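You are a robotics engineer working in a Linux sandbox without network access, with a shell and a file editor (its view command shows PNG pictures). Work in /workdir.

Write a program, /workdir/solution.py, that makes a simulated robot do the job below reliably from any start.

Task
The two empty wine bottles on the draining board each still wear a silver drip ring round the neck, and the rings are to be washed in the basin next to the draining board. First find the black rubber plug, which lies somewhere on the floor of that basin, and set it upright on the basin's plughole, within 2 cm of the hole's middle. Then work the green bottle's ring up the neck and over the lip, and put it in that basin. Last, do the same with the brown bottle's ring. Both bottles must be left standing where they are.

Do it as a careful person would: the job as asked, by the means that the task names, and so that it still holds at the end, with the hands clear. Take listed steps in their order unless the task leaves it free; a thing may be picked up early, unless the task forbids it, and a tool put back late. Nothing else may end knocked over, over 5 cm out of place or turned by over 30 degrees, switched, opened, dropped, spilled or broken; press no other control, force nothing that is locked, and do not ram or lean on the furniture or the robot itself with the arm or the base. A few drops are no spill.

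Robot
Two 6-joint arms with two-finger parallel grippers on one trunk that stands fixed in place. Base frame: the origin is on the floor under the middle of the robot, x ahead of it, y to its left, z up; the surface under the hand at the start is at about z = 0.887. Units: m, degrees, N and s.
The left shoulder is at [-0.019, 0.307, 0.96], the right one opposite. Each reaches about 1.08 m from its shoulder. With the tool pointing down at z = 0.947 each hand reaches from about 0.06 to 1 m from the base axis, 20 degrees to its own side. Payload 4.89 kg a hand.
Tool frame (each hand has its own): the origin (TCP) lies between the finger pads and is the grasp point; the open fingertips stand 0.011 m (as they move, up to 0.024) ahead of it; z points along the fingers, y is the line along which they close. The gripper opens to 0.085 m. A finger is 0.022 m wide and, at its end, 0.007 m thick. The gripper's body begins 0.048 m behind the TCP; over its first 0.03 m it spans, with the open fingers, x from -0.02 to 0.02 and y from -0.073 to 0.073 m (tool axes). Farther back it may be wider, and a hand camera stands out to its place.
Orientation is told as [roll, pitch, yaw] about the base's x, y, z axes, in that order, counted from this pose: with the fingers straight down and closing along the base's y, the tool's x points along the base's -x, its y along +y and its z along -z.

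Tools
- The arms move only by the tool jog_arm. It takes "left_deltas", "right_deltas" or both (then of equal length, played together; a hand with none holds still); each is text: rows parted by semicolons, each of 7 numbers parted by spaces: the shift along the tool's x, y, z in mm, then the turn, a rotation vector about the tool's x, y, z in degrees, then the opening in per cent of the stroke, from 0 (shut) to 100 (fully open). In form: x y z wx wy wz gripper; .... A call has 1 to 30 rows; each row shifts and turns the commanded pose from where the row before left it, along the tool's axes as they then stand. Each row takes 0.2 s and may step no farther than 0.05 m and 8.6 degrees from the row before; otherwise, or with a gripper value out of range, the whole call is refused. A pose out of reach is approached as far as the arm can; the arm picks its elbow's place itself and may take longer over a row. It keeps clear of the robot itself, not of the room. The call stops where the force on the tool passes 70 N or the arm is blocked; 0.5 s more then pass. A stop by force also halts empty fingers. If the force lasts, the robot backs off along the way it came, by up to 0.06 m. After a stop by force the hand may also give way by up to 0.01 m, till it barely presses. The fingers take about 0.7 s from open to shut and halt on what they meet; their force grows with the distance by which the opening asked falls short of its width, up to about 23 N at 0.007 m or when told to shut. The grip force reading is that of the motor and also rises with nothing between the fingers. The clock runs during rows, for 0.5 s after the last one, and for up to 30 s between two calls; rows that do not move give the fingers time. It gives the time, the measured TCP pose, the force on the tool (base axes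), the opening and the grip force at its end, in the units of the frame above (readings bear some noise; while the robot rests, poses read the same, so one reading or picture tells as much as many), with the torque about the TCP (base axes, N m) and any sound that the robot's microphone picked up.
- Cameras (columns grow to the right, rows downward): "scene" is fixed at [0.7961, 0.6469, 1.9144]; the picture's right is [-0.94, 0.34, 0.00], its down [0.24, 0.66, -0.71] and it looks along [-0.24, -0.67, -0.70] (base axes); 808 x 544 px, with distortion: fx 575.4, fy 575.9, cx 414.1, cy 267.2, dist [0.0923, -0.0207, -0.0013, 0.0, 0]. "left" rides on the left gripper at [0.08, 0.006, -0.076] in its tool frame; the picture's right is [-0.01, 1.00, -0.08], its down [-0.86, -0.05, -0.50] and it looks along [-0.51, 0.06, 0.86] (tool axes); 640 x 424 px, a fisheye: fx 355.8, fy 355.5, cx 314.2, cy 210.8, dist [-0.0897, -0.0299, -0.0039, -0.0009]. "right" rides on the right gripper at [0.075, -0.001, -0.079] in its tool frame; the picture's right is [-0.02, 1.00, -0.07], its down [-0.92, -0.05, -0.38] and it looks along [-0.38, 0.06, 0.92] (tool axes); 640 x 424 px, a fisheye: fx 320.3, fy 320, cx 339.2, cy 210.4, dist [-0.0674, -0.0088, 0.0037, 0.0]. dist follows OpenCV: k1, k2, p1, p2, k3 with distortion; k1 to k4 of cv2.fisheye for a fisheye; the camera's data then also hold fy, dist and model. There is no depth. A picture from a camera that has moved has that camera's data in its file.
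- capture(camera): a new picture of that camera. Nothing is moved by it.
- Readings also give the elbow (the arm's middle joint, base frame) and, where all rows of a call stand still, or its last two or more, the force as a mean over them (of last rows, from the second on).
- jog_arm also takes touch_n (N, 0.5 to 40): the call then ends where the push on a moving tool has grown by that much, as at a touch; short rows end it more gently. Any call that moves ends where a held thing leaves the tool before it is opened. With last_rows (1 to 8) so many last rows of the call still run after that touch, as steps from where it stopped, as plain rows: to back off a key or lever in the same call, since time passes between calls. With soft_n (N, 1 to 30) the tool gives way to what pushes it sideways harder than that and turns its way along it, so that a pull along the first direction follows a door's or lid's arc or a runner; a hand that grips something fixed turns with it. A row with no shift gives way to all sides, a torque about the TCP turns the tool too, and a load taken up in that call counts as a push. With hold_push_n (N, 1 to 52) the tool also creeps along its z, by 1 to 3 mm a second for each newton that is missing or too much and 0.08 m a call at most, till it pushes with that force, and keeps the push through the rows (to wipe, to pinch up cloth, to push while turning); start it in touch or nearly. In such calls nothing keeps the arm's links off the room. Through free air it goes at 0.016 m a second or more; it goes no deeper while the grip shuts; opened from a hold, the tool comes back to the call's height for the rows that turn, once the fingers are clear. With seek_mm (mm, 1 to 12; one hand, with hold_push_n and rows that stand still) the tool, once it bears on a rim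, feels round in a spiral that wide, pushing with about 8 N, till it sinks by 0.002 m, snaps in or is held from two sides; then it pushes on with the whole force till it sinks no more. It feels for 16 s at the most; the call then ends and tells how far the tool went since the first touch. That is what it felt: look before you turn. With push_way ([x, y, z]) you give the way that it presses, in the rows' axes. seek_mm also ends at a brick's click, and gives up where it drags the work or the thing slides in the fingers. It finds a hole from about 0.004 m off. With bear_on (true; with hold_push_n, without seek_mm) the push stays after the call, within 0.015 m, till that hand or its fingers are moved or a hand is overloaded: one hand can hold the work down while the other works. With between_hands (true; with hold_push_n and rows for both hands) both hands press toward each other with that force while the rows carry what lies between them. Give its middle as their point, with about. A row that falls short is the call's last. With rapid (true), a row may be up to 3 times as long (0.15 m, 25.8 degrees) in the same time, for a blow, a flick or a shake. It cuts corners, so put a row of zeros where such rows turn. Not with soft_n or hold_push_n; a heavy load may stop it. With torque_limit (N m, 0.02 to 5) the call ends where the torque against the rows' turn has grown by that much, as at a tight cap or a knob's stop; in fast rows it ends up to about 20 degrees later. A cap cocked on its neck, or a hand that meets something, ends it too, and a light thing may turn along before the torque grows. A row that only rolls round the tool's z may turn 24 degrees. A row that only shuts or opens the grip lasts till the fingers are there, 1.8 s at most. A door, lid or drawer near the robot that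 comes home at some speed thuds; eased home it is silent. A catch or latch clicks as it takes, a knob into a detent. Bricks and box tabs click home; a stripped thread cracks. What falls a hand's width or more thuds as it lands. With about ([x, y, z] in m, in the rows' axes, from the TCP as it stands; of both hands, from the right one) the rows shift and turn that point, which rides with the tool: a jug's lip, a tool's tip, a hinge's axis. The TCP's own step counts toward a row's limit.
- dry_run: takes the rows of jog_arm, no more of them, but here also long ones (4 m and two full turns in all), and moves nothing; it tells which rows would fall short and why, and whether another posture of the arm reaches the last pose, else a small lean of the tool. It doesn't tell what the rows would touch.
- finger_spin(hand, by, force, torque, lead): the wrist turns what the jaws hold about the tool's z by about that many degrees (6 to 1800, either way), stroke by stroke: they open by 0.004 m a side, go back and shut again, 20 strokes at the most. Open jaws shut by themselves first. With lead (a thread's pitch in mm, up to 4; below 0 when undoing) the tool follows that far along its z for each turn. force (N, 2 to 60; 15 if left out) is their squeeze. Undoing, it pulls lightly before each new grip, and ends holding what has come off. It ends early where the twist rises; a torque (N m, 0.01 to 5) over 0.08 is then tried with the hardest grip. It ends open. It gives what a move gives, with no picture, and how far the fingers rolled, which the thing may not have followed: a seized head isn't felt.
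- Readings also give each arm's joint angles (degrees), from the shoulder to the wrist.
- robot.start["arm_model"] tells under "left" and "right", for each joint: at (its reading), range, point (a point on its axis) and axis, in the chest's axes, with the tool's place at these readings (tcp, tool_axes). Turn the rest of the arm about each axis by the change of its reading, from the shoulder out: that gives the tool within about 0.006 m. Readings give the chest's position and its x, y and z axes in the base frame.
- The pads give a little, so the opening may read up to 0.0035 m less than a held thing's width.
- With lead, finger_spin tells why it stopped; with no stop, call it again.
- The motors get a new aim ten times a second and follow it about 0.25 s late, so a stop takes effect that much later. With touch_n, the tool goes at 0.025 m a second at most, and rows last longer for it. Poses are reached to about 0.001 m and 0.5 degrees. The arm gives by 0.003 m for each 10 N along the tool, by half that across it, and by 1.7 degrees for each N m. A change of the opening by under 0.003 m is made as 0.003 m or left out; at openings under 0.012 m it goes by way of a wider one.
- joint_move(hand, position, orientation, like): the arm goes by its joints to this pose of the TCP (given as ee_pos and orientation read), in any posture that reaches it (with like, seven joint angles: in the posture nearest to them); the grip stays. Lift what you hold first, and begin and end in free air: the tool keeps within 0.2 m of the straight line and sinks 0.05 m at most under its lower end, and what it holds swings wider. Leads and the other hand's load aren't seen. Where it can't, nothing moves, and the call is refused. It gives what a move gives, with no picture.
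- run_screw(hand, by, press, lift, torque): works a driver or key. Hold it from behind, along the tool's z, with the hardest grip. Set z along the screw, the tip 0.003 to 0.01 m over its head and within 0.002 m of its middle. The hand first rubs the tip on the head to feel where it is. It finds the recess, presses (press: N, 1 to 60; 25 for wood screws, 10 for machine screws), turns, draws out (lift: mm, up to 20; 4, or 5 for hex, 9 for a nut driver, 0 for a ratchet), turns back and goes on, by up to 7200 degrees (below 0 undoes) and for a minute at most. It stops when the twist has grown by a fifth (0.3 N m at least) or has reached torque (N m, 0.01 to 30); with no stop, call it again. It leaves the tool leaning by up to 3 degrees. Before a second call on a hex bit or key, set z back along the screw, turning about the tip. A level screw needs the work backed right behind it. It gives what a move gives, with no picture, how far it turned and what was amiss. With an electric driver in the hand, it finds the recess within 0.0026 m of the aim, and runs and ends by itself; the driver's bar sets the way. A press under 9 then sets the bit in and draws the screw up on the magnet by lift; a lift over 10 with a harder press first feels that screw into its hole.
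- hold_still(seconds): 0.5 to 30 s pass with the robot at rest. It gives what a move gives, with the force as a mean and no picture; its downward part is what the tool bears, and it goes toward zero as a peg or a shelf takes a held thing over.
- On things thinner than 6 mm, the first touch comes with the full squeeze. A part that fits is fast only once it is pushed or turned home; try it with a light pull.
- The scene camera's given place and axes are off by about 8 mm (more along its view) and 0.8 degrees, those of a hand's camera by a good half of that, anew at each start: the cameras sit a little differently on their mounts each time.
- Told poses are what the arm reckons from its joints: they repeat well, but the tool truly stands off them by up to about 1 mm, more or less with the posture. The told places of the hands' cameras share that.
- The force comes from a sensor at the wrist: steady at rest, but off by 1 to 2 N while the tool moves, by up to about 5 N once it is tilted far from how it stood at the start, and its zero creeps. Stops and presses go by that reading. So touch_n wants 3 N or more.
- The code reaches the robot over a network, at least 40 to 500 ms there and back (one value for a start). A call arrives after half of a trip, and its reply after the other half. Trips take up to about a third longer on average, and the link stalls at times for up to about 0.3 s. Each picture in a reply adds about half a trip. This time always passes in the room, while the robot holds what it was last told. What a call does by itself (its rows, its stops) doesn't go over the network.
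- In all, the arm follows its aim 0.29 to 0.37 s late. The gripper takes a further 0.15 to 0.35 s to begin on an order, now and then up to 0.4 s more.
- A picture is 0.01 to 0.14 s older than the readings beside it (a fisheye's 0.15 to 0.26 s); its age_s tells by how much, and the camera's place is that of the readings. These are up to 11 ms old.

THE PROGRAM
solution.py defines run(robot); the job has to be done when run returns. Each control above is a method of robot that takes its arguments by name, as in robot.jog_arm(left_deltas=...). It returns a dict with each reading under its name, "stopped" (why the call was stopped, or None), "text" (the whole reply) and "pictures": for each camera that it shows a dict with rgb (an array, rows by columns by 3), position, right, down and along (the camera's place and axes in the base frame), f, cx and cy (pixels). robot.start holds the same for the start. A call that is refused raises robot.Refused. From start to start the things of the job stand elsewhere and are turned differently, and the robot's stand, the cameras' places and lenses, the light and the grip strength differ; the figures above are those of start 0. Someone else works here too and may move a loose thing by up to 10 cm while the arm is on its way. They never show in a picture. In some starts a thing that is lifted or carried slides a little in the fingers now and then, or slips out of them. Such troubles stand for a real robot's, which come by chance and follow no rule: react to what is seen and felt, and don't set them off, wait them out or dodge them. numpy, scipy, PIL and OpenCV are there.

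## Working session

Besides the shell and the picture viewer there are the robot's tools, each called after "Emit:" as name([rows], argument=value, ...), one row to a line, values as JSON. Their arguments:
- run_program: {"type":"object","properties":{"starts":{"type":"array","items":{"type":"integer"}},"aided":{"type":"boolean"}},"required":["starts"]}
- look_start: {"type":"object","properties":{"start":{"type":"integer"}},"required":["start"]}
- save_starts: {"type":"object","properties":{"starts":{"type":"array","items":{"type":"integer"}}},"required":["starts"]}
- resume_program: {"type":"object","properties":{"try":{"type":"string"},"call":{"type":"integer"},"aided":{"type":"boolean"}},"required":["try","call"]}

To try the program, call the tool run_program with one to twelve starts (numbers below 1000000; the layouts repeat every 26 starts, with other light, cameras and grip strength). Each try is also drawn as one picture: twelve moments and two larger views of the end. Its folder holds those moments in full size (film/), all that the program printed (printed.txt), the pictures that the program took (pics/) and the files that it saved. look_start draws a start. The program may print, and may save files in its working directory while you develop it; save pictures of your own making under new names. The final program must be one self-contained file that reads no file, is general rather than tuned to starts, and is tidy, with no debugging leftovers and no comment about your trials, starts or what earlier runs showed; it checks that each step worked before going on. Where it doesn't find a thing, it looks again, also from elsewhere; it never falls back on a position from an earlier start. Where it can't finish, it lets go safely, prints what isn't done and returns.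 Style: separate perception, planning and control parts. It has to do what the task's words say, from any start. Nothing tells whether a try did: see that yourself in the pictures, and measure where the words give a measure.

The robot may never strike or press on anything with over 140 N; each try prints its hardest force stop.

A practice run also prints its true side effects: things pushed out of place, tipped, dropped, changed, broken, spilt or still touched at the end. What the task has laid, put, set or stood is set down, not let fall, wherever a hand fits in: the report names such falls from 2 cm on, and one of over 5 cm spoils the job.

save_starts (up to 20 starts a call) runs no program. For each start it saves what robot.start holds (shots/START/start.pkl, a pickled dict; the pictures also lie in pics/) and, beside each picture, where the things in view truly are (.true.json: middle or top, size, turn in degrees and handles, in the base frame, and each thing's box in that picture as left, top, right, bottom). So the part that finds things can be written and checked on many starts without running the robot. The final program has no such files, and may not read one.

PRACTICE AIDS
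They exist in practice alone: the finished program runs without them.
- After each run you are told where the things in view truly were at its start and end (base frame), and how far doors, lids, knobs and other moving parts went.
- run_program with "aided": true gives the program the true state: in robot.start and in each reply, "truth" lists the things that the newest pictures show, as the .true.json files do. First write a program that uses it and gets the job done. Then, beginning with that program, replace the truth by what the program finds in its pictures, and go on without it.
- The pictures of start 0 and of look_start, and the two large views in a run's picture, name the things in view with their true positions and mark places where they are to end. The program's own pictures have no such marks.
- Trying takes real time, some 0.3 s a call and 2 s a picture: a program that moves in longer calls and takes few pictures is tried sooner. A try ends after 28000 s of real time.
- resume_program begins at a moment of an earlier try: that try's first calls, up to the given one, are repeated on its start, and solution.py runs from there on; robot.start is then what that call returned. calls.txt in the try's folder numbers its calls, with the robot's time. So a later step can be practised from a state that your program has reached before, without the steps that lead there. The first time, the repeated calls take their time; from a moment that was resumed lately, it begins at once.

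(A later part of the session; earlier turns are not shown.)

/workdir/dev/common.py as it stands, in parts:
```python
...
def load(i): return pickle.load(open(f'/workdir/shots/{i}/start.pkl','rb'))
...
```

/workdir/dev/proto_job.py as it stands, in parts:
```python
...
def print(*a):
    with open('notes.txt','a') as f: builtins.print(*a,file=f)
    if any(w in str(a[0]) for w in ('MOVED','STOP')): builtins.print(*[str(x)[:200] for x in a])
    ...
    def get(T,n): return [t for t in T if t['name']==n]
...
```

```bash
cd /workdir; cat > dev/trace.py <<'E'
import sys,pickle,numpy as np
log=pickle.load(open('/workdir/runs/'+sys.argv[1]+'/log.pkl','rb'))
a,b=(int(sys.argv[2]),int(sys.argv[3])) if len(sys.argv)>2 else (0,999)
for k,(name,tag,args,r) in enumerate(log):
    if not a<=k<=b: continue
    h='left' if 'left_deltas' in args else 'right'
    T=[(t['name'][-4:],t['centre'],t['tilt']) for t in r.get('truth') or [] if t['name'] in('napkin ring','sink plug')]
    if name=='jog_arm': print(k,r['t'],h[0],len(args[h+'_deltas'].split(';')),r[h+'_ee_pos'],r[h+'_width'],r[h+'_force'],(r['stopped'] or '')[:130],[l for l in r['text'].split('\n') if 'sound' in l or 'heard' in l],T)
    else: print(k,name,args.get('camera'),tag,T)
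E
python3 dev/trace.py 005_start6 14 22;python3 dev/trace.py 005_start6 38 44; python3 dev/trace.py 005_start11 14 22; grep -l "^0.00" runs/005*/notes.txt; python3 - <<'E'
import pickle,glob
for f in sorted(glob.glob('/workdir/runs/005*/log.pkl')):
    for k,(n,t,a,r) in enumerate(pickle.load(open(f,'rb'))):
        if r['stopped'] and 'as was asked' not in r['stopped']: print(f[14:26],k,t,r['stopped'])
        for key in r:
            if not key.startswith(('left','right','chest')) and key not in('t','text','stopped','truth','taken','arm_model'): print(f[14:26],k,key,r[key])
E
```

```text
14 21.1 l 4 [0.7926, 0.0694, 0.7023] 0.0187 [-1.2, 2.2, -0.1]  [] [('plug', [0.788, 0.076, 0.671], 1), ('ring', [0.772, -0.328, 1.112], 0), ('ring', [0.901, -0.414, 1.112], 0)]
15 23.2 l 6 [0.7479, -0.0391, 0.7049] 0.0187 [-0.6, 4.7, 4.1]  [] [('plug', [0.743, -0.033, 0.674], 1), ('ring', [0.772, -0.328, 1.112], 0), ('ring', [0.901, -0.414, 1.112], 0)]
16 capture left held [('plug', [0.743, -0.033, 0.674], 1), ('ring', [0.772, -0.328, 1.112], 0), ('ring', [0.901, -0.414, 1.112], 0)]
17 24.8 l 15 [0.7477, -0.0395, 0.7049] 0.0187 [-1.4, 2.2, 0.6] stopped in row 4 (left hand): the force on the tool changed by as much as was asked; the commanded pose now lies on the row's line [] [('plug', [0.743, -0.033, 0.674], 1), ('ring', [0.772, -0.328, 1.112], 0), ('ring', [0.901, -0.414, 1.112], 0)]
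18 26.6 l 2 [0.7478, -0.0394, 0.7049] 0.0499 [-1.2, 1.7, -0.4]  [] [('plug', [0.742, -0.031, 0.673], 9), ('ring', [0.772, -0.328, 1.112], 0), ('ring', [0.901, -0.414, 1.112], 0)]
19 28.1 l 3 [0.75, -0.0413, 0.7529] 0.0499 [-2.2, 1.9, -0.4]  [] [('plug', [0.742, -0.031, 0.673], 9), ('ring', [0.772, -0.328, 1.112], 0), ('ring', [0.901, -0.414, 1.112], 0)]
20 capture left plugged [('plug', [0.742, -0.031, 0.673], 9), ('ring', [0.772, -0.328, 1.112], 0), ('ring', [0.901, -0.414, 1.112], 0)]
21 34.9 l 27 [0.3615, 0.3815, 1.2495] 0.0852 [0.3, 0.2, 0.2]  [] [('plug', [0.742, -0.031, 0.673], 9), ('ring', [0.772, -0.328, 1.112], 0), ('ring', [0.901, -0.414, 1.112], 0)]
22 40.0 r 20 [0.6765, -0.0536, 0.9968] 0.0852 [0.0, 0.2, 0.2]  [] [('plug', [0.742, -0.031, 0.673], 9), ('ring', [0.772, -0.328, 1.112], 0), ('ring', [0.901, -0.414, 1.112], 0)]
38 62.9 r 15 [0.767, -0.3285, 1.1634] 0.0437 [0.7, -0.7, -0.7]  [] [('plug', [0.742, -0.031, 0.673], 9), ('ring', [0.771, -0.328, 1.152], 1), ('ring', [0.901, -0.414, 1.112], 0)]
39 capture right lift0 [('plug', [0.742, -0.031, 0.673], 9), ('ring', [0.771, -0.328, 1.152], 1), ('ring', [0.901, -0.414, 1.112], 0)]
40 66.0 r 19 [0.7672, -0.3286, 1.2034] 0.0124 [0.5, -1.4, -0.3] stopped in row 11 (right hand): the held thing left the tool; the commanded pose is now the measured one [] [('plug', [0.742, -0.031, 0.673], 9), ('ring', [0.773, -0.33, 1.112], 5), ('ring', [0.901, -0.414, 1.112], 0)]
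41 capture right lift0 [('plug', [0.742, -0.031, 0.673], 9), ('ring', [0.773, -0.33, 1.112], 5), ('ring', [0.901, -0.414, 1.112], 0)]
42 71.1 r 18 [0.8528, 0.0122, 0.7451] 0.0 [0.7, -0.8, 0.7]  [] [('plug', [0.742, -0.031, 0.673], 9), ('ring', [0.773, -0.33, 1.112], 5), ('ring', [0.901, -0.414, 1.112], 0)]
43 capture right overfloor0 [('plug', [0.742, -0.031, 0.673], 9), ('ring', [0.773, -0.33, 1.112], 5), ('ring', [0.901, -0.414, 1.112], 0)]
44 73.0 r 4 [0.853, 0.012, 0.6994] 0.0 [0.1, -0.1, 0.7]  [] [('plug', [0.742, -0.031, 0.673], 9), ('ring', [0.773, -0.33, 1.112], 5), ('ring', [0.901, -0.414, 1.112], 0)]
14 17.3 l 4 [0.648, 0.2775, 0.6941] 0.0164 [0.0, -0.3, 0.0]  [] [('plug', [0.636, 0.283, 0.662], 1), ('ring', [0.586, -0.24, 1.127], 0), ('ring', [0.755, -0.318, 1.127], 0)]
15 19.4 l 7 [0.6742, 0.1491, 0.6941] 0.0164 [-0.5, 0.0, 0.1]  [] [('plug', [0.663, 0.157, 0.662], 1), ('ring', [0.586, -0.24, 1.127], 0), ('ring', [0.755, -0.318, 1.127], 0)]
16 capture left held [('plug', [0.663, 0.156, 0.662], 1), ('ring', [0.586, -0.24, 1.127], 0), ('ring', [0.755, -0.318, 1.127], 0)]
17 20.9 l 15 [0.6742, 0.1491, 0.6936] 0.0164 [-0.9, -0.1, 1.0] stopped in row 4 (left hand): the force on the tool changed by as much as was asked; the commanded pose now lies on the row's line [] [('plug', [0.663, 0.157, 0.661], 1), ('ring', [0.586, -0.24, 1.127], 0), ('ring', [0.755, -0.318, 1.127], 0)]
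18 22.3 l 2 [0.6742, 0.1491, 0.6936] 0.05 [-0.4, -0.2, 1.0]  [] [('plug', [0.661, 0.157, 0.66], 8), ('ring', [0.586, -0.24, 1.127], 0), ('ring', [0.755, -0.318, 1.127], 0)]
19 23.6 l 3 [0.6753, 0.1496, 0.7396] 0.05 [-0.6, -0.1, 0.1]  [] [('plug', [0.661, 0.157, 0.66], 8), ('ring', [0.586, -0.24, 1.127], 0), ('ring', [0.755, -0.318, 1.127], 0)]
20 capture left plugged [('plug', [0.661, 0.157, 0.66], 8), ('ring', [0.586, -0.24, 1.127], 0), ('ring', [0.755, -0.318, 1.127], 0)]
21 25.3 l 3 [0.6648, 0.1567, 0.7405] 0.05 [-0.1, -0.4, 0.4]  [] [('plug', [0.661, 0.157, 0.66], 8), ('ring', [0.586, -0.24, 1.127], 0), ('ring', [0.755, -0.318, 1.127], 0)]
22 capture left hover [('plug', [0.661, 0.157, 0.66], 8), ('ring', [0.586, -0.24, 1.127], 0), ('ring', [0.755, -0.318, 1.127], 0)]
005_start0/l 17 stopped in row 9 (left hand) the force on the tool changed by as much as was asked; the commanded pose now lies on the row's line, as far along as the tool got
005_start0/l 45 stopped in row 14 (right hand) the force on the tool changed by as much as was asked; the commanded pose now lies on the row's line, as far along as the tool got
005_start0/l 70 stopped in row 15 (right hand) the force on the tool changed by as much as was asked; the commanded pose now lies on the row's line, as far along as the tool got
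005_start10/ 17 stopped in row 9 (left hand) the force on the tool changed by as much as was asked; the commanded pose now lies on the row's line, as far along as the tool got
005_start10/ 45 stopped in row 14 (right hand) the force on the tool changed by as much as was asked; the commanded pose now lies on the row's line, as far along as the tool got
005_start10/ 70 stopped in row 10 (right hand) the force on the tool changed by as much as was asked; the commanded pose now lies on the row's line, as far along as the tool got
005_start11/ 11 hover stopped in row 13 (left hand): the arm was blocked (forearm on something outside); the commanded pose is now the measured one
005_start11/ 11 the left forearm leant on something, up to 72 N 
005_start11/ 11 hardest press of base, trunk or arm so far 36 N
005_start11/ 11 stops so far 1
005_start11/ 11 stopped in row 13 (left hand) the arm was blocked (forearm on something outside); the commanded pose is now the measured one
005_start11/ 13 the left forearm leant on something, up to 19 N 
005_start11/ 13 hardest press of base, trunk or arm so far 36 N
005_start11/ 13 stops so far 1
005_start11/ 14 the left forearm leant on something, up to 15 N 
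005_start11/ 14 hardest press of base, trunk or arm so far 36 N
005_start11/ 14 stops so far 1
005_start11/ 15 hardest press of base, trunk or arm so far 36 N
005_start11/ 15 stops so far 1
005_start11/ 17 hardest press of base, trunk or arm so far 36 N
005_start11/ 17 stops so far 1
005_start11/ 17 stopped in row 4 (left hand) the force on the tool changed by as much as was asked; the commanded pose now lies on the row's line, as far along as the tool got
005_start11/ 18 hardest press of base, trunk or arm so far 36 N
005_start11/ 18 stops so far 1
005_start11/ 19 hardest press of base, trunk or arm so far 36 N
005_start11/ 19 stops so far 1
005_start11/ 21 hardest press of base, trunk or arm so far 36 N
005_start11/ 21 stops so far 1
005_start11/ 23 hardest press of base, trunk or arm so far 36 N
005_start11/ 23 stops so far 1
005_start11/ 25 hardest press of base, trunk or arm so far 36 N
005_start11/ 25 stops so far 1
005_start11/ 26 hardest press of base, trunk or arm so far 36 N
005_start11/ 26 stops so far 1
005_start11/ 27 hardest press of base, trunk or arm so far 36 N
005_start11/ 27 stops so far 1
005_start11/ 29 hardest press of base, trunk or arm so far 36 N
005_start11/ 29 stops so far 1
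005_start11/ 29 stopped in row 13 (left hand) the force on the tool changed by as much as was asked; the commanded pose now lies on the row's line, as far along as the tool got
005_start11/ 30 hardest press of base, trunk or arm so far 36 N
005_start11/ 30 stops so far 1
005_start11/ 31 hardest press of base, trunk or arm so far 36 N
005_start11/ 31 stops so far 1
005_start11/ 33 hardest press of base, trunk or arm so far 36 N
005_start11/ 33 stops so far 1
005_start11/ 34 hardest press of base, trunk or arm so far 36 N
005_start11/ 34 stops so far 1
005_start11/ 37 hardest press of base, trunk or arm so far 36 N
005_start11/ 37 stops so far 1
005_start11/ 39 hardest press of base, trunk or arm so far 36 N
005_start11/ 39 stops so far 1
005_start11/ 41 hardest press of base, trunk or arm so far 36 N
005_start11/ 41 stops so far 1
005_start11/ 43 hardest press of base, trunk or arm so far 36 N
005_start11/ 43 stops so far 1
005_start11/ 45 hardest press of base, trunk or arm so far 36 N
005_start11/ 45 stops so far 1
005_start11/ 47 hardest press of base, trunk or arm so far 36 N
005_start11/ 47 stops so far 1
005_start11/ 48 hardest press of base, trunk or arm so far 36 N
005_start11/ 48 stops so far 1
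005_start11/ 49 hardest press of base, trunk or arm so far 36 N
005_start11/ 49 stops so far 1
005_start11/ 50 hardest press of base, trunk or arm so far 36 N
005_start11/ 50 stops so far 1
005_start11/ 52 hardest press of base, trunk or arm so far 36 N
005_start11/ 52 stops so far 1
005_start11/ 54 hardest press of base, trunk or arm so far 36 N
005_start11/ 54 stops so far 1
005_start11/ 56 hardest press of base, trunk or arm so far 36 N
005_start11/ 56 stops so far 1
005_start11/ 57 hardest press of base, trunk or arm so far 36 N
005_start11/ 57 stops so far 1
005_start11/ 57 stopped in row 14 (right hand) the force on the tool changed by as much as was asked; the commanded pose now lies on the row's line, as far along as the tool got
005_start11/ 58 hardest press of base, trunk or arm so far 36 N
005_start11/ 58 stops so far 1
005_start11/ 59 hardest press of base, trunk or arm so far 36 N
005_start11/ 59 stops so far 1
005_start11/ 61 hardest press of base, trunk or arm so far 36 N
005_start11/ 61 stops so far 1
005_start11/ 63 hardest press of base, trunk or arm so far 36 N
005_start11/ 63 stops so far 1
005_start11/ 65 hardest press of base, trunk or arm so far 36 N
005_start11/ 65 stops so far 1
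005_start11/ 67 hardest press of base, trunk or arm so far 36 N
005_start11/ 67 stops so far 1
005_start11/ 69 hardest press of base, trunk or arm so far 36 N
005_start11/ 69 stops so far 1
005_start11/ 71 hardest press of base, trunk or arm so far 36 N
005_start11/ 71 stops so far 1
005_start11/ 72 hardest press of base, trunk or arm so far 36 N
005_start11/ 72 stops so far 1
005_start11/ 73 hardest press of base, trunk or arm so far 36 N
005_start11/ 73 stops so far 1
005_start11/ 74 hardest press of base, trunk or arm so far 36 N
005_start11/ 74 stops so far 1
005_start11/ 76 hardest press of base, trunk or arm so far 36 N
005_start11/ 76 stops so far 1
005_start11/ 78 hardest press of base, trunk or arm so far 36 N
005_start11/ 78 stops so far 1
005_start11/ 80 hardest press of base, trunk or arm so far 36 N
005_start11/ 80 stops so far 1
005_start11/ 81 hardest press of base, trunk or arm so far 36 N
005_start11/ 81 stops so far 1
005_start11/ 81 stopped in row 13 (right hand) the force on the tool changed by as much as was asked; the commanded pose now lies on the row's line, as far along as the tool got
005_start11/ 82 hardest press of base, trunk or arm so far 36 N
005_start11/ 82 stops so far 1
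005_start11/ 83 hardest press of base, trunk or arm so far 36 N
005_start11/ 83 stops so far 1
005_start11/ 85 hardest press of base, trunk or arm so far 36 N
005_start11/ 85 stops so far 1
005_start11/ 88 hardest press of base, trunk or arm so far 36 N
005_start11/ 88 stops so far 1
005_start11/ 90 hardest press of base, trunk or arm so far 36 N
005_start11/ 90 stops so far 1
005_start12/ 17 stopped in row 9 (left hand) the force on the tool changed by as much as was asked; the commanded pose now lies on the row's line, as far along as the tool got
005_start12/ 45 stopped in row 15 (right hand) the force on the tool changed by as much as was asked; the commanded pose now lies on the row's line, as far along as the tool got
005_start12/ 69 stopped in row 14 (right hand) the force on the tool changed by as much as was asked; the commanded pose now lies on the row's line, as far along as the tool got
005_start14/ 17 stopped in row 9 (left hand) the force on the tool changed by as much as was asked; the commanded pose now lies on the row's line, as far along as the tool got
005_start14/ 45 stopped in row 16 (right hand) the force on the tool changed by as much as was asked; the commanded pose now lies on the row's line, as far along as the tool got
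005_start14/ 69 stopped in row 14 (right hand) the force on the tool changed by as much as was asked; the commanded pose now lies on the row's line, as far along as the tool got
005_start15/ 17 stopped in row 9 (left hand) the force on the tool changed by as much as was asked; the commanded pose now lies on the row's line, as far along as the tool got
005_start15/ 45 stopped in row 16 (right hand) the force on the tool changed by as much as was asked; the commanded pose now lies on the row's line, as far along as the tool got
005_start15/ 69 stopped in row 5 (right hand) the force on the tool changed by as much as was asked; the commanded pose now lies on the row's line, as far along as the tool got
005_start2/l 17 stopped in row 9 (left hand) the force on the tool changed by as much as was asked; the commanded pose now lies on the row's line, as far along as the tool got
005_start2/l 45 stopped in row 15 (right hand) the force on the tool changed by as much as was asked; the commanded pose now lies on the row's line, as far along as the tool got
005_start2/l 69 stopped in row 10 (right hand) the force on the tool changed by as much as was asked; the commanded pose now lies on the row's line, as far along as the tool got
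005_start3/l 17 stopped in row 10 (left hand) the force on the tool changed by as much as was asked; the commanded pose now lies on the row's line, as far along as the tool got
005_start3/l 45 stopped in row 15 (right hand) the force on the tool changed by as much as was asked; the commanded pose now lies on the row's line, as far along as the tool got
005_start3/l 69 stopped in row 15 (right hand) the force on the tool changed by as much as was asked; the commanded pose now lies on the row's line, as far along as the tool got
005_start4/l 17 stopped in row 10 (left hand) the force on the tool changed by as much as was asked; the commanded pose now lies on the row's line, as far along as the tool got
005_start4/l 45 stopped in row 15 (right hand) the force on the tool changed by as much as was asked; the commanded pose now lies on the row's line, as far along as the tool got
005_start4/l 70 stopped in row 14 (right hand) the force on the tool changed by as much as was asked; the commanded pose now lies on the row's line, as far along as the tool got
005_start5/l 17 stopped in row 9 (left hand) the force on the tool changed by as much as was asked; the commanded pose now lies on the row's line, as far along as the tool got
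005_start5/l 45 stopped in row 15 (right hand) the force on the tool changed by as much as was asked; the commanded pose now lies on the row's line, as far along as the tool got
005_start5/l 69 stopped in row 12 (right hand) the force on the tool changed by as much as was asked; the commanded pose now lies on the row's line, as far along as the tool got
005_start6/l 11 the left forearm leant on something, up to 29 N 
005_start6/l 13 the left forearm leant on something, up to 30 N 
005_start6/l 14 the left forearm leant on something, up to 29 N 
005_start6/l 17 stopped in row 4 (left hand) the force on the tool changed by as much as was asked; the commanded pose now lies on the row's line, as far along as the tool got
005_start6/l 40 lift0 stopped in row 11 (right hand): the held thing left the tool; the commanded pose is now the measured one
005_start6/l 40 stopped in row 11 (right hand) the held thing left the tool; the commanded pose is now the measured one
005_start6/l 45 stopped in row 17 (right hand) the force on the tool changed by as much as was asked; the commanded pose now lies on the row's line, as far along as the tool got
005_start6/l 69 stopped in row 8 (right hand) the force on the tool changed by as much as was asked; the commanded pose now lies on the row's line, as far along as the tool got
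005_start8/l 17 stopped in row 9 (left hand) the force on the tool changed by as much as was asked; the commanded pose now lies on the row's line, as far along as the tool got
005_start8/l 45 stopped in row 14 (right hand) the force on the tool changed by as much as was asked; the commanded pose now lies on the row's line, as far along as the tool got
005_start8/l 69 stopped in row 14 (right hand) the force on the tool changed by as much as was asked; the commanded pose now lies on the row's line, as far along as the tool got
```

```bash
cd /workdir && ls . parts dev runs && wc -l parts/* dev/* && cat parts/10* parts/15* parts/20*
```

```text
.:
dev
parts
pics
runs
shots
solution.py
start0

dev:
arm0.py
common.py
fake.py
feas.py
fing0.py
fing1.py
footer.py
mont.py
proto_job.py
show.py
summ.py
top.py
trace.py

parts:
10_geometry.py
15_things.py
20_views.py
40_planning.py
50_control.py

runs:
002_start0
003_start5
003_start6
004_start1
004_start13
005_start0
005_start10
005_start11
005_start12
005_start14
005_start15
005_start2
005_start3
005_start4
005_start5
005_start6
005_start8
   93 parts/10_geometry.py
   60 parts/15_things.py
  126 parts/20_views.py
  304 parts/40_planning.py
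   61 parts/50_control.py
   73 dev/arm0.py
   52 dev/common.py
   27 dev/fake.py
   54 dev/feas.py
   13 dev/fing0.py
   61 dev/fing1.py
   16 dev/footer.py
   15 dev/mont.py
   99 dev/proto_job.py
   10 dev/show.py
   15 dev/summ.py
   30 dev/top.py
    9 dev/trace.py
 1118 total
"""Plug the basin, then take the drip rings off the green and the brown bottle and put them in it.

Parts: geometry, perception (pictures -> places), planning (places -> clear arm paths),
control (paths -> robot calls) and the job. Units: metres, newtons, degrees; base frame.
"""
from dataclasses import dataclass, field, replace
from itertools import product

import cv2
import numpy as np
from scipy import ndimage
from scipy.optimize import least_squares
from scipy.spatial.transform import Rotation

# ======================================================================== geometry

UP = np.array([0.0, 0.0, 1.0])
TOOL_DOWN = np.diag([-1.0, 1.0, -1.0])


def unit(v):
    return v / (np.linalg.norm(v, axis=-1, keepdims=True) + 1e-12)


def dot(a, b):
    return np.sum(a * b, axis=-1)


def flat_distance(a, b):
    return float(np.hypot(a[0] - b[0], a[1] - b[1]))


def bearing(origin, target):
    return float(np.degrees(np.arctan2(target[1] - origin[1], target[0] - origin[0])))


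def heading(yaw):
    return np.array([np.cos(np.radians(yaw)), np.sin(np.radians(yaw)), 0.0])


def turn_z(yaw):
    c, s, _ = heading(yaw)
    return np.array([[c, -s, 0.0], [s, c, 0.0], [0.0, 0.0, 1.0]])


def tool_axes(yaw, tilt):
    """Fingers that close level and lean from straight down by `tilt` toward `yaw`."""
    c, s, _ = heading(tilt)
    return turn_z(yaw) @ np.array([[c, 0.0, -s], [0.0, 1.0, 0.0], [s, 0.0, c]]) @ TOOL_DOWN


def level_circle(count):
    a = np.arange(count) * 2 * np.pi / count
    return np.stack([np.cos(a), np.sin(a), np.zeros(count)], axis=1)


@dataclass
class Pose:
    """A place and axes (the columns of R)."""
    p: np.ndarray
    R: np.ndarray

    def shifted(self, by):
        return Pose(self.p + by, self.R)

    def raised(self, by):
        return self.shifted(UP * by)

    def at_height(self, z):
        return self.raised(z - self.p[2])

    def backed(self, by):
        return self.shifted(-by * self.R[:, 2])

    def to_base(self, points):
        return np.asarray(points) @ self.R.T + self.p

    def to_local(self, points):
        return (np.asarray(points) - self.p) @ self.R

    def turn_to(self, other):
        """Rotation vector (degrees, own axes) that leads to the other's axes."""
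        return Rotation.from_matrix(self.R.T @ other.R).as_rotvec(degrees=True)

    def steps_to(self, other, step, turn):
        """Evenly spaced poses on the straight way to `other`, the last being `other`."""
        w = self.turn_to(other)
        n = int(max(np.linalg.norm(other.p - self.p) / step, np.linalg.norm(w) / turn)) + 1
        share = np.arange(1, n + 1) / n
        turns = Rotation.from_rotvec(np.outer(share, w), degrees=True).as_matrix()
        return [Pose(self.p + s * (other.p - self.p), self.R @ t) for s, t in zip(share, turns)]


# ========================================================================== things
# The sink's frame: origin in the middle of the basin at the height of its rim, x toward the
# wall, y away from the draining board. Sizes here are first guesses that perception refines.

COUNTER_Z = 0.887
BASIN_HALF = np.array([0.221, 0.198])
BASIN_CORNER = 0.06
BASIN_DEPTH = 0.24
NEXT_BASIN_Y = 0.44
COUNTER_LOW, COUNTER_HIGH = np.array([-0.305, -0.69]), np.array([0.35, 0.72])
PLUG_RADIUS, PLUG_EDGE_Z = 0.033, 0.002
KNOB_RADIUS, KNOB_Z = 0.009, 0.024
STRAINER_RADIUS = 0.036
RING_RADIUS, RING_HEIGHT = 0.022, 0.030


@dataclass
class Sink:
    frame: Pose
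    half: np.ndarray = field(default_factory=BASIN_HALF.copy)
    depth: float = BASIN_DEPTH

    @property
    def rim_z(self):
        return self.frame.p[2]

    @property
    def floor_z(self):
        return self.rim_z - self.depth

    @property
    def yaw(self):
        return bearing((0, 0), self.frame.R[:, 0])

    def inset(self, points):
        """How far inside the basin's outline the points lie, seen from above."""
        d = np.abs(self.frame.to_local(points)[..., :2]) - (self.half - BASIN_CORNER)
        return BASIN_CORNER - np.linalg.norm(np.maximum(d, 0), axis=-1) - np.minimum(d.max(axis=-1), 0)


@dataclass
class Bottle:
    colour: str
    foot: np.ndarray
    height: float = 0.292
    radius: float = 0.0375
    neck_radius: float = 0.0135
    ring_z: float = 0.232
    ring_radius: float = RING_RADIUS
    ring_height: float = RING_HEIGHT

    @property
    def top(self):
        return self.foot + UP * self.height

    @property
    def ring(self):
        return self.foot + UP * self.ring_z


# ====================================================================== perception

class View:
    """A picture with its lens and its place; `mount` corrects the told place (mm, degrees)."""

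    def __init__(self, picture, mount=None):
        axes = np.column_stack([picture["right"], picture["down"], picture["along"]])
        self.told = Pose(np.array(picture["position"], float), Rotation.from_matrix(axes).as_matrix())
        self.pose = self.told if mount is None else self.mounted(mount)
        self.focal = np.array([picture["f"], picture.get("fy", picture["f"])])
        self.middle = np.array([picture["cx"], picture["cy"]])
        self.fisheye = picture.get("model") == "fisheye"
        self.dist = np.append(picture.get("dist", []), np.zeros(5))[:5]
        self.rgb = cv2.GaussianBlur(np.asarray(picture["rgb"], np.float32), (0, 0), 0.7)
        self.grey = self.rgb.mean(axis=2)
        self.shade = np.log(self.grey + 10.0)
        self.visible = self._lens_circle()

    def _lens_circle(self):
        labels, _ = ndimage.label(cv2.GaussianBlur(self.grey, (0, 0), 1.5) < 7)
        corners = labels[[0, 0, -1, -1], [0, -1, 0, -1]]
        outside = np.isin(labels, corners[corners > 0]).astype(np.uint8)
        return 1 - cv2.dilate(outside, np.ones((9, 9), np.uint8))

    def mounted(self, mount):
        turn = Rotation.from_rotvec(mount[3:], degrees=True).as_matrix()
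        return Pose(self.told.to_base(mount[:3] / 1000), self.told.R @ turn)

    def project(self, points, pose=None):
        c = (pose or self.pose).to_local(points)
        k = self.dist
        if self.fisheye:
            r = np.hypot(c[..., 0], c[..., 1]) + 1e-12
            t = np.minimum(np.arctan2(r, c[..., 2]), 1.25)
            s = t * t
            bent = t * (1 + s * (k[0] + s * (k[1] + s * (k[2] + s * k[3]))))
            plane = c[..., :2] * (np.where(t < 1.25, bent, 3.0) / r)[..., None]
        else:
            plane = np.clip(c[..., :2] / np.maximum(c[..., 2:], 1e-6), -1.4, 1.4)
            x, y, s = plane[..., 0], plane[..., 1], dot(plane, plane)
            skew = np.stack([2 * k[2] * x * y + k[3] * (s + 2 * x * x),
                             2 * k[3] * x * y + k[2] * (s + 2 * y * y)], axis=-1)
            plane = plane * (1 + s * (k[0] + s * (k[1] + s * k[4])))[..., None] + skew
        return plane * self.focal + self.middle

    def shows(self, pixels):
        height, width = self.grey.shape
        u, v = np.round(pixels[..., 0]).astype(int), np.round(pixels[..., 1]).astype(int)
        inside = (u >= 1) & (u < width - 1) & (v >= 1) & (v < height - 1)
        return inside & (self.visible[np.clip(v, 0, height - 1), np.clip(u, 0, width - 1)] > 0)

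    def look_up(self, image, points):
        """The image's values at these points of the room, and whether each is in sight."""
        pixels = self.project(points)
        return sample(image, pixels), self.shows(pixels)

    def hide(self, corners):
        """Leave out the part of the picture that a convex thing with these corners covers."""
        ahead = corners[unit(self.pose.to_local(corners))[:, 2] > 0.33]
        if len(ahead) >= 3:
            hull = cv2.convexHull(np.round(self.project(ahead)).astype(np.int32))
            cv2.fillConvexPoly(self.visible, hull, 0)


def sample(image, pixels):
    flat = pixels.reshape(-1, 2).astype(np.float32)
    grid = np.pad(flat, ((0, -len(flat) % 256), (0, 0))).reshape(-1, 256, 2)
    values = cv2.remap(image, grid, None, cv2.INTER_LINEAR, borderMode=cv2.BORDER_REPLICATE)
    return values.reshape(-1, *image.shape[2:])[:len(flat)].reshape(pixels.shape[:-1] + image.shape[2:])


@dataclass
class Curve:
    """Where a model expects an edge; `rise` is the step's sign toward its right side (0: either)."""
    view: View
    image: np.ndarray
    pixels: np.ndarray
    rise: float

    def normals(self):
        along = unit(np.gradient(self.pixels, axis=0))
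        return np.stack([-along[:, 1], along[:, 0]], axis=1)

    def nearest_edges(self, reach):
        """For each point: the edge found across the curve, the normal, and the edge's weight."""
        normals = self.normals()
        offsets = np.arange(-reach - 1, reach + 1.01, 0.5)
        values = sample(self.image, self.pixels[:, None] + offsets[:, None] * normals[:, None])
        slope, offsets = values[:, 2:] - values[:, :-2], offsets[1:-1]
        if slope.ndim == 3:
            slope = np.linalg.norm(slope, axis=2)
        slope = slope * self.rise if self.rise else np.abs(slope)
        best = np.argmax(slope * np.exp(-0.4 * (offsets / reach) ** 2), axis=1)
        inner = np.clip(best, 1, len(offsets) - 2)
        before, peak, after = (slope[np.arange(len(best)), inner + d] for d in (-1, 0, 1))
        between = np.clip(0.5 * (after - before) / np.maximum(2 * peak - before - after, 1e-9), -2, 2)
        edges = self.pixels + (offsets[inner] + 0.5 * between)[:, None] * normals
        weight = np.clip(peak / max(0.6 * np.percentile(peak, 75), 1e-6), 0, 1)
        return edges, normals, weight * (best == inner) * self.view.shows(edges)


def fit_outline(outline, guess, spread, reaches, start=None):
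    """Move a model's parameters till its curves lie on edges.

    Returns the parameters and, for each curve, the share of its points that found their edge.
    """
    guess, spread = np.asarray(guess, float), np.asarray(spread, float)
    x = np.zeros(len(guess)) if start is None else (start - guess) / spread

    def gaps(x, edges, normals):
        return dot(np.concatenate([c.pixels for c in outline(guess + x * spread)]) - edges, normals)

    def cost(x, edges, normals, weight, softness):
        gap = gaps(x, edges, normals)
        return np.append(weight * gap / (1 + (gap / softness) ** 2) ** 0.4, 0.7 * x)

    for reach in reaches:
        found = [curve.nearest_edges(reach) for curve in outline(guess + x * spread)]
        edges, normals, weight = (np.concatenate(part) for part in zip(*found))
        x = least_squares(cost, x, args=(edges, normals, weight, 0.3 * reach), method="lm", ftol=1e-4,
                          max_nfev=15 * (len(x) + 1)).x
    met = (np.abs(gaps(x, edges, normals)) < 1.0) & (weight > 0.25)
    shares = [part.mean() for part in np.split(met, np.cumsum([len(f[0]) for f in found])[:-1])]
    return guess + x * spread, np.array(shares)
```

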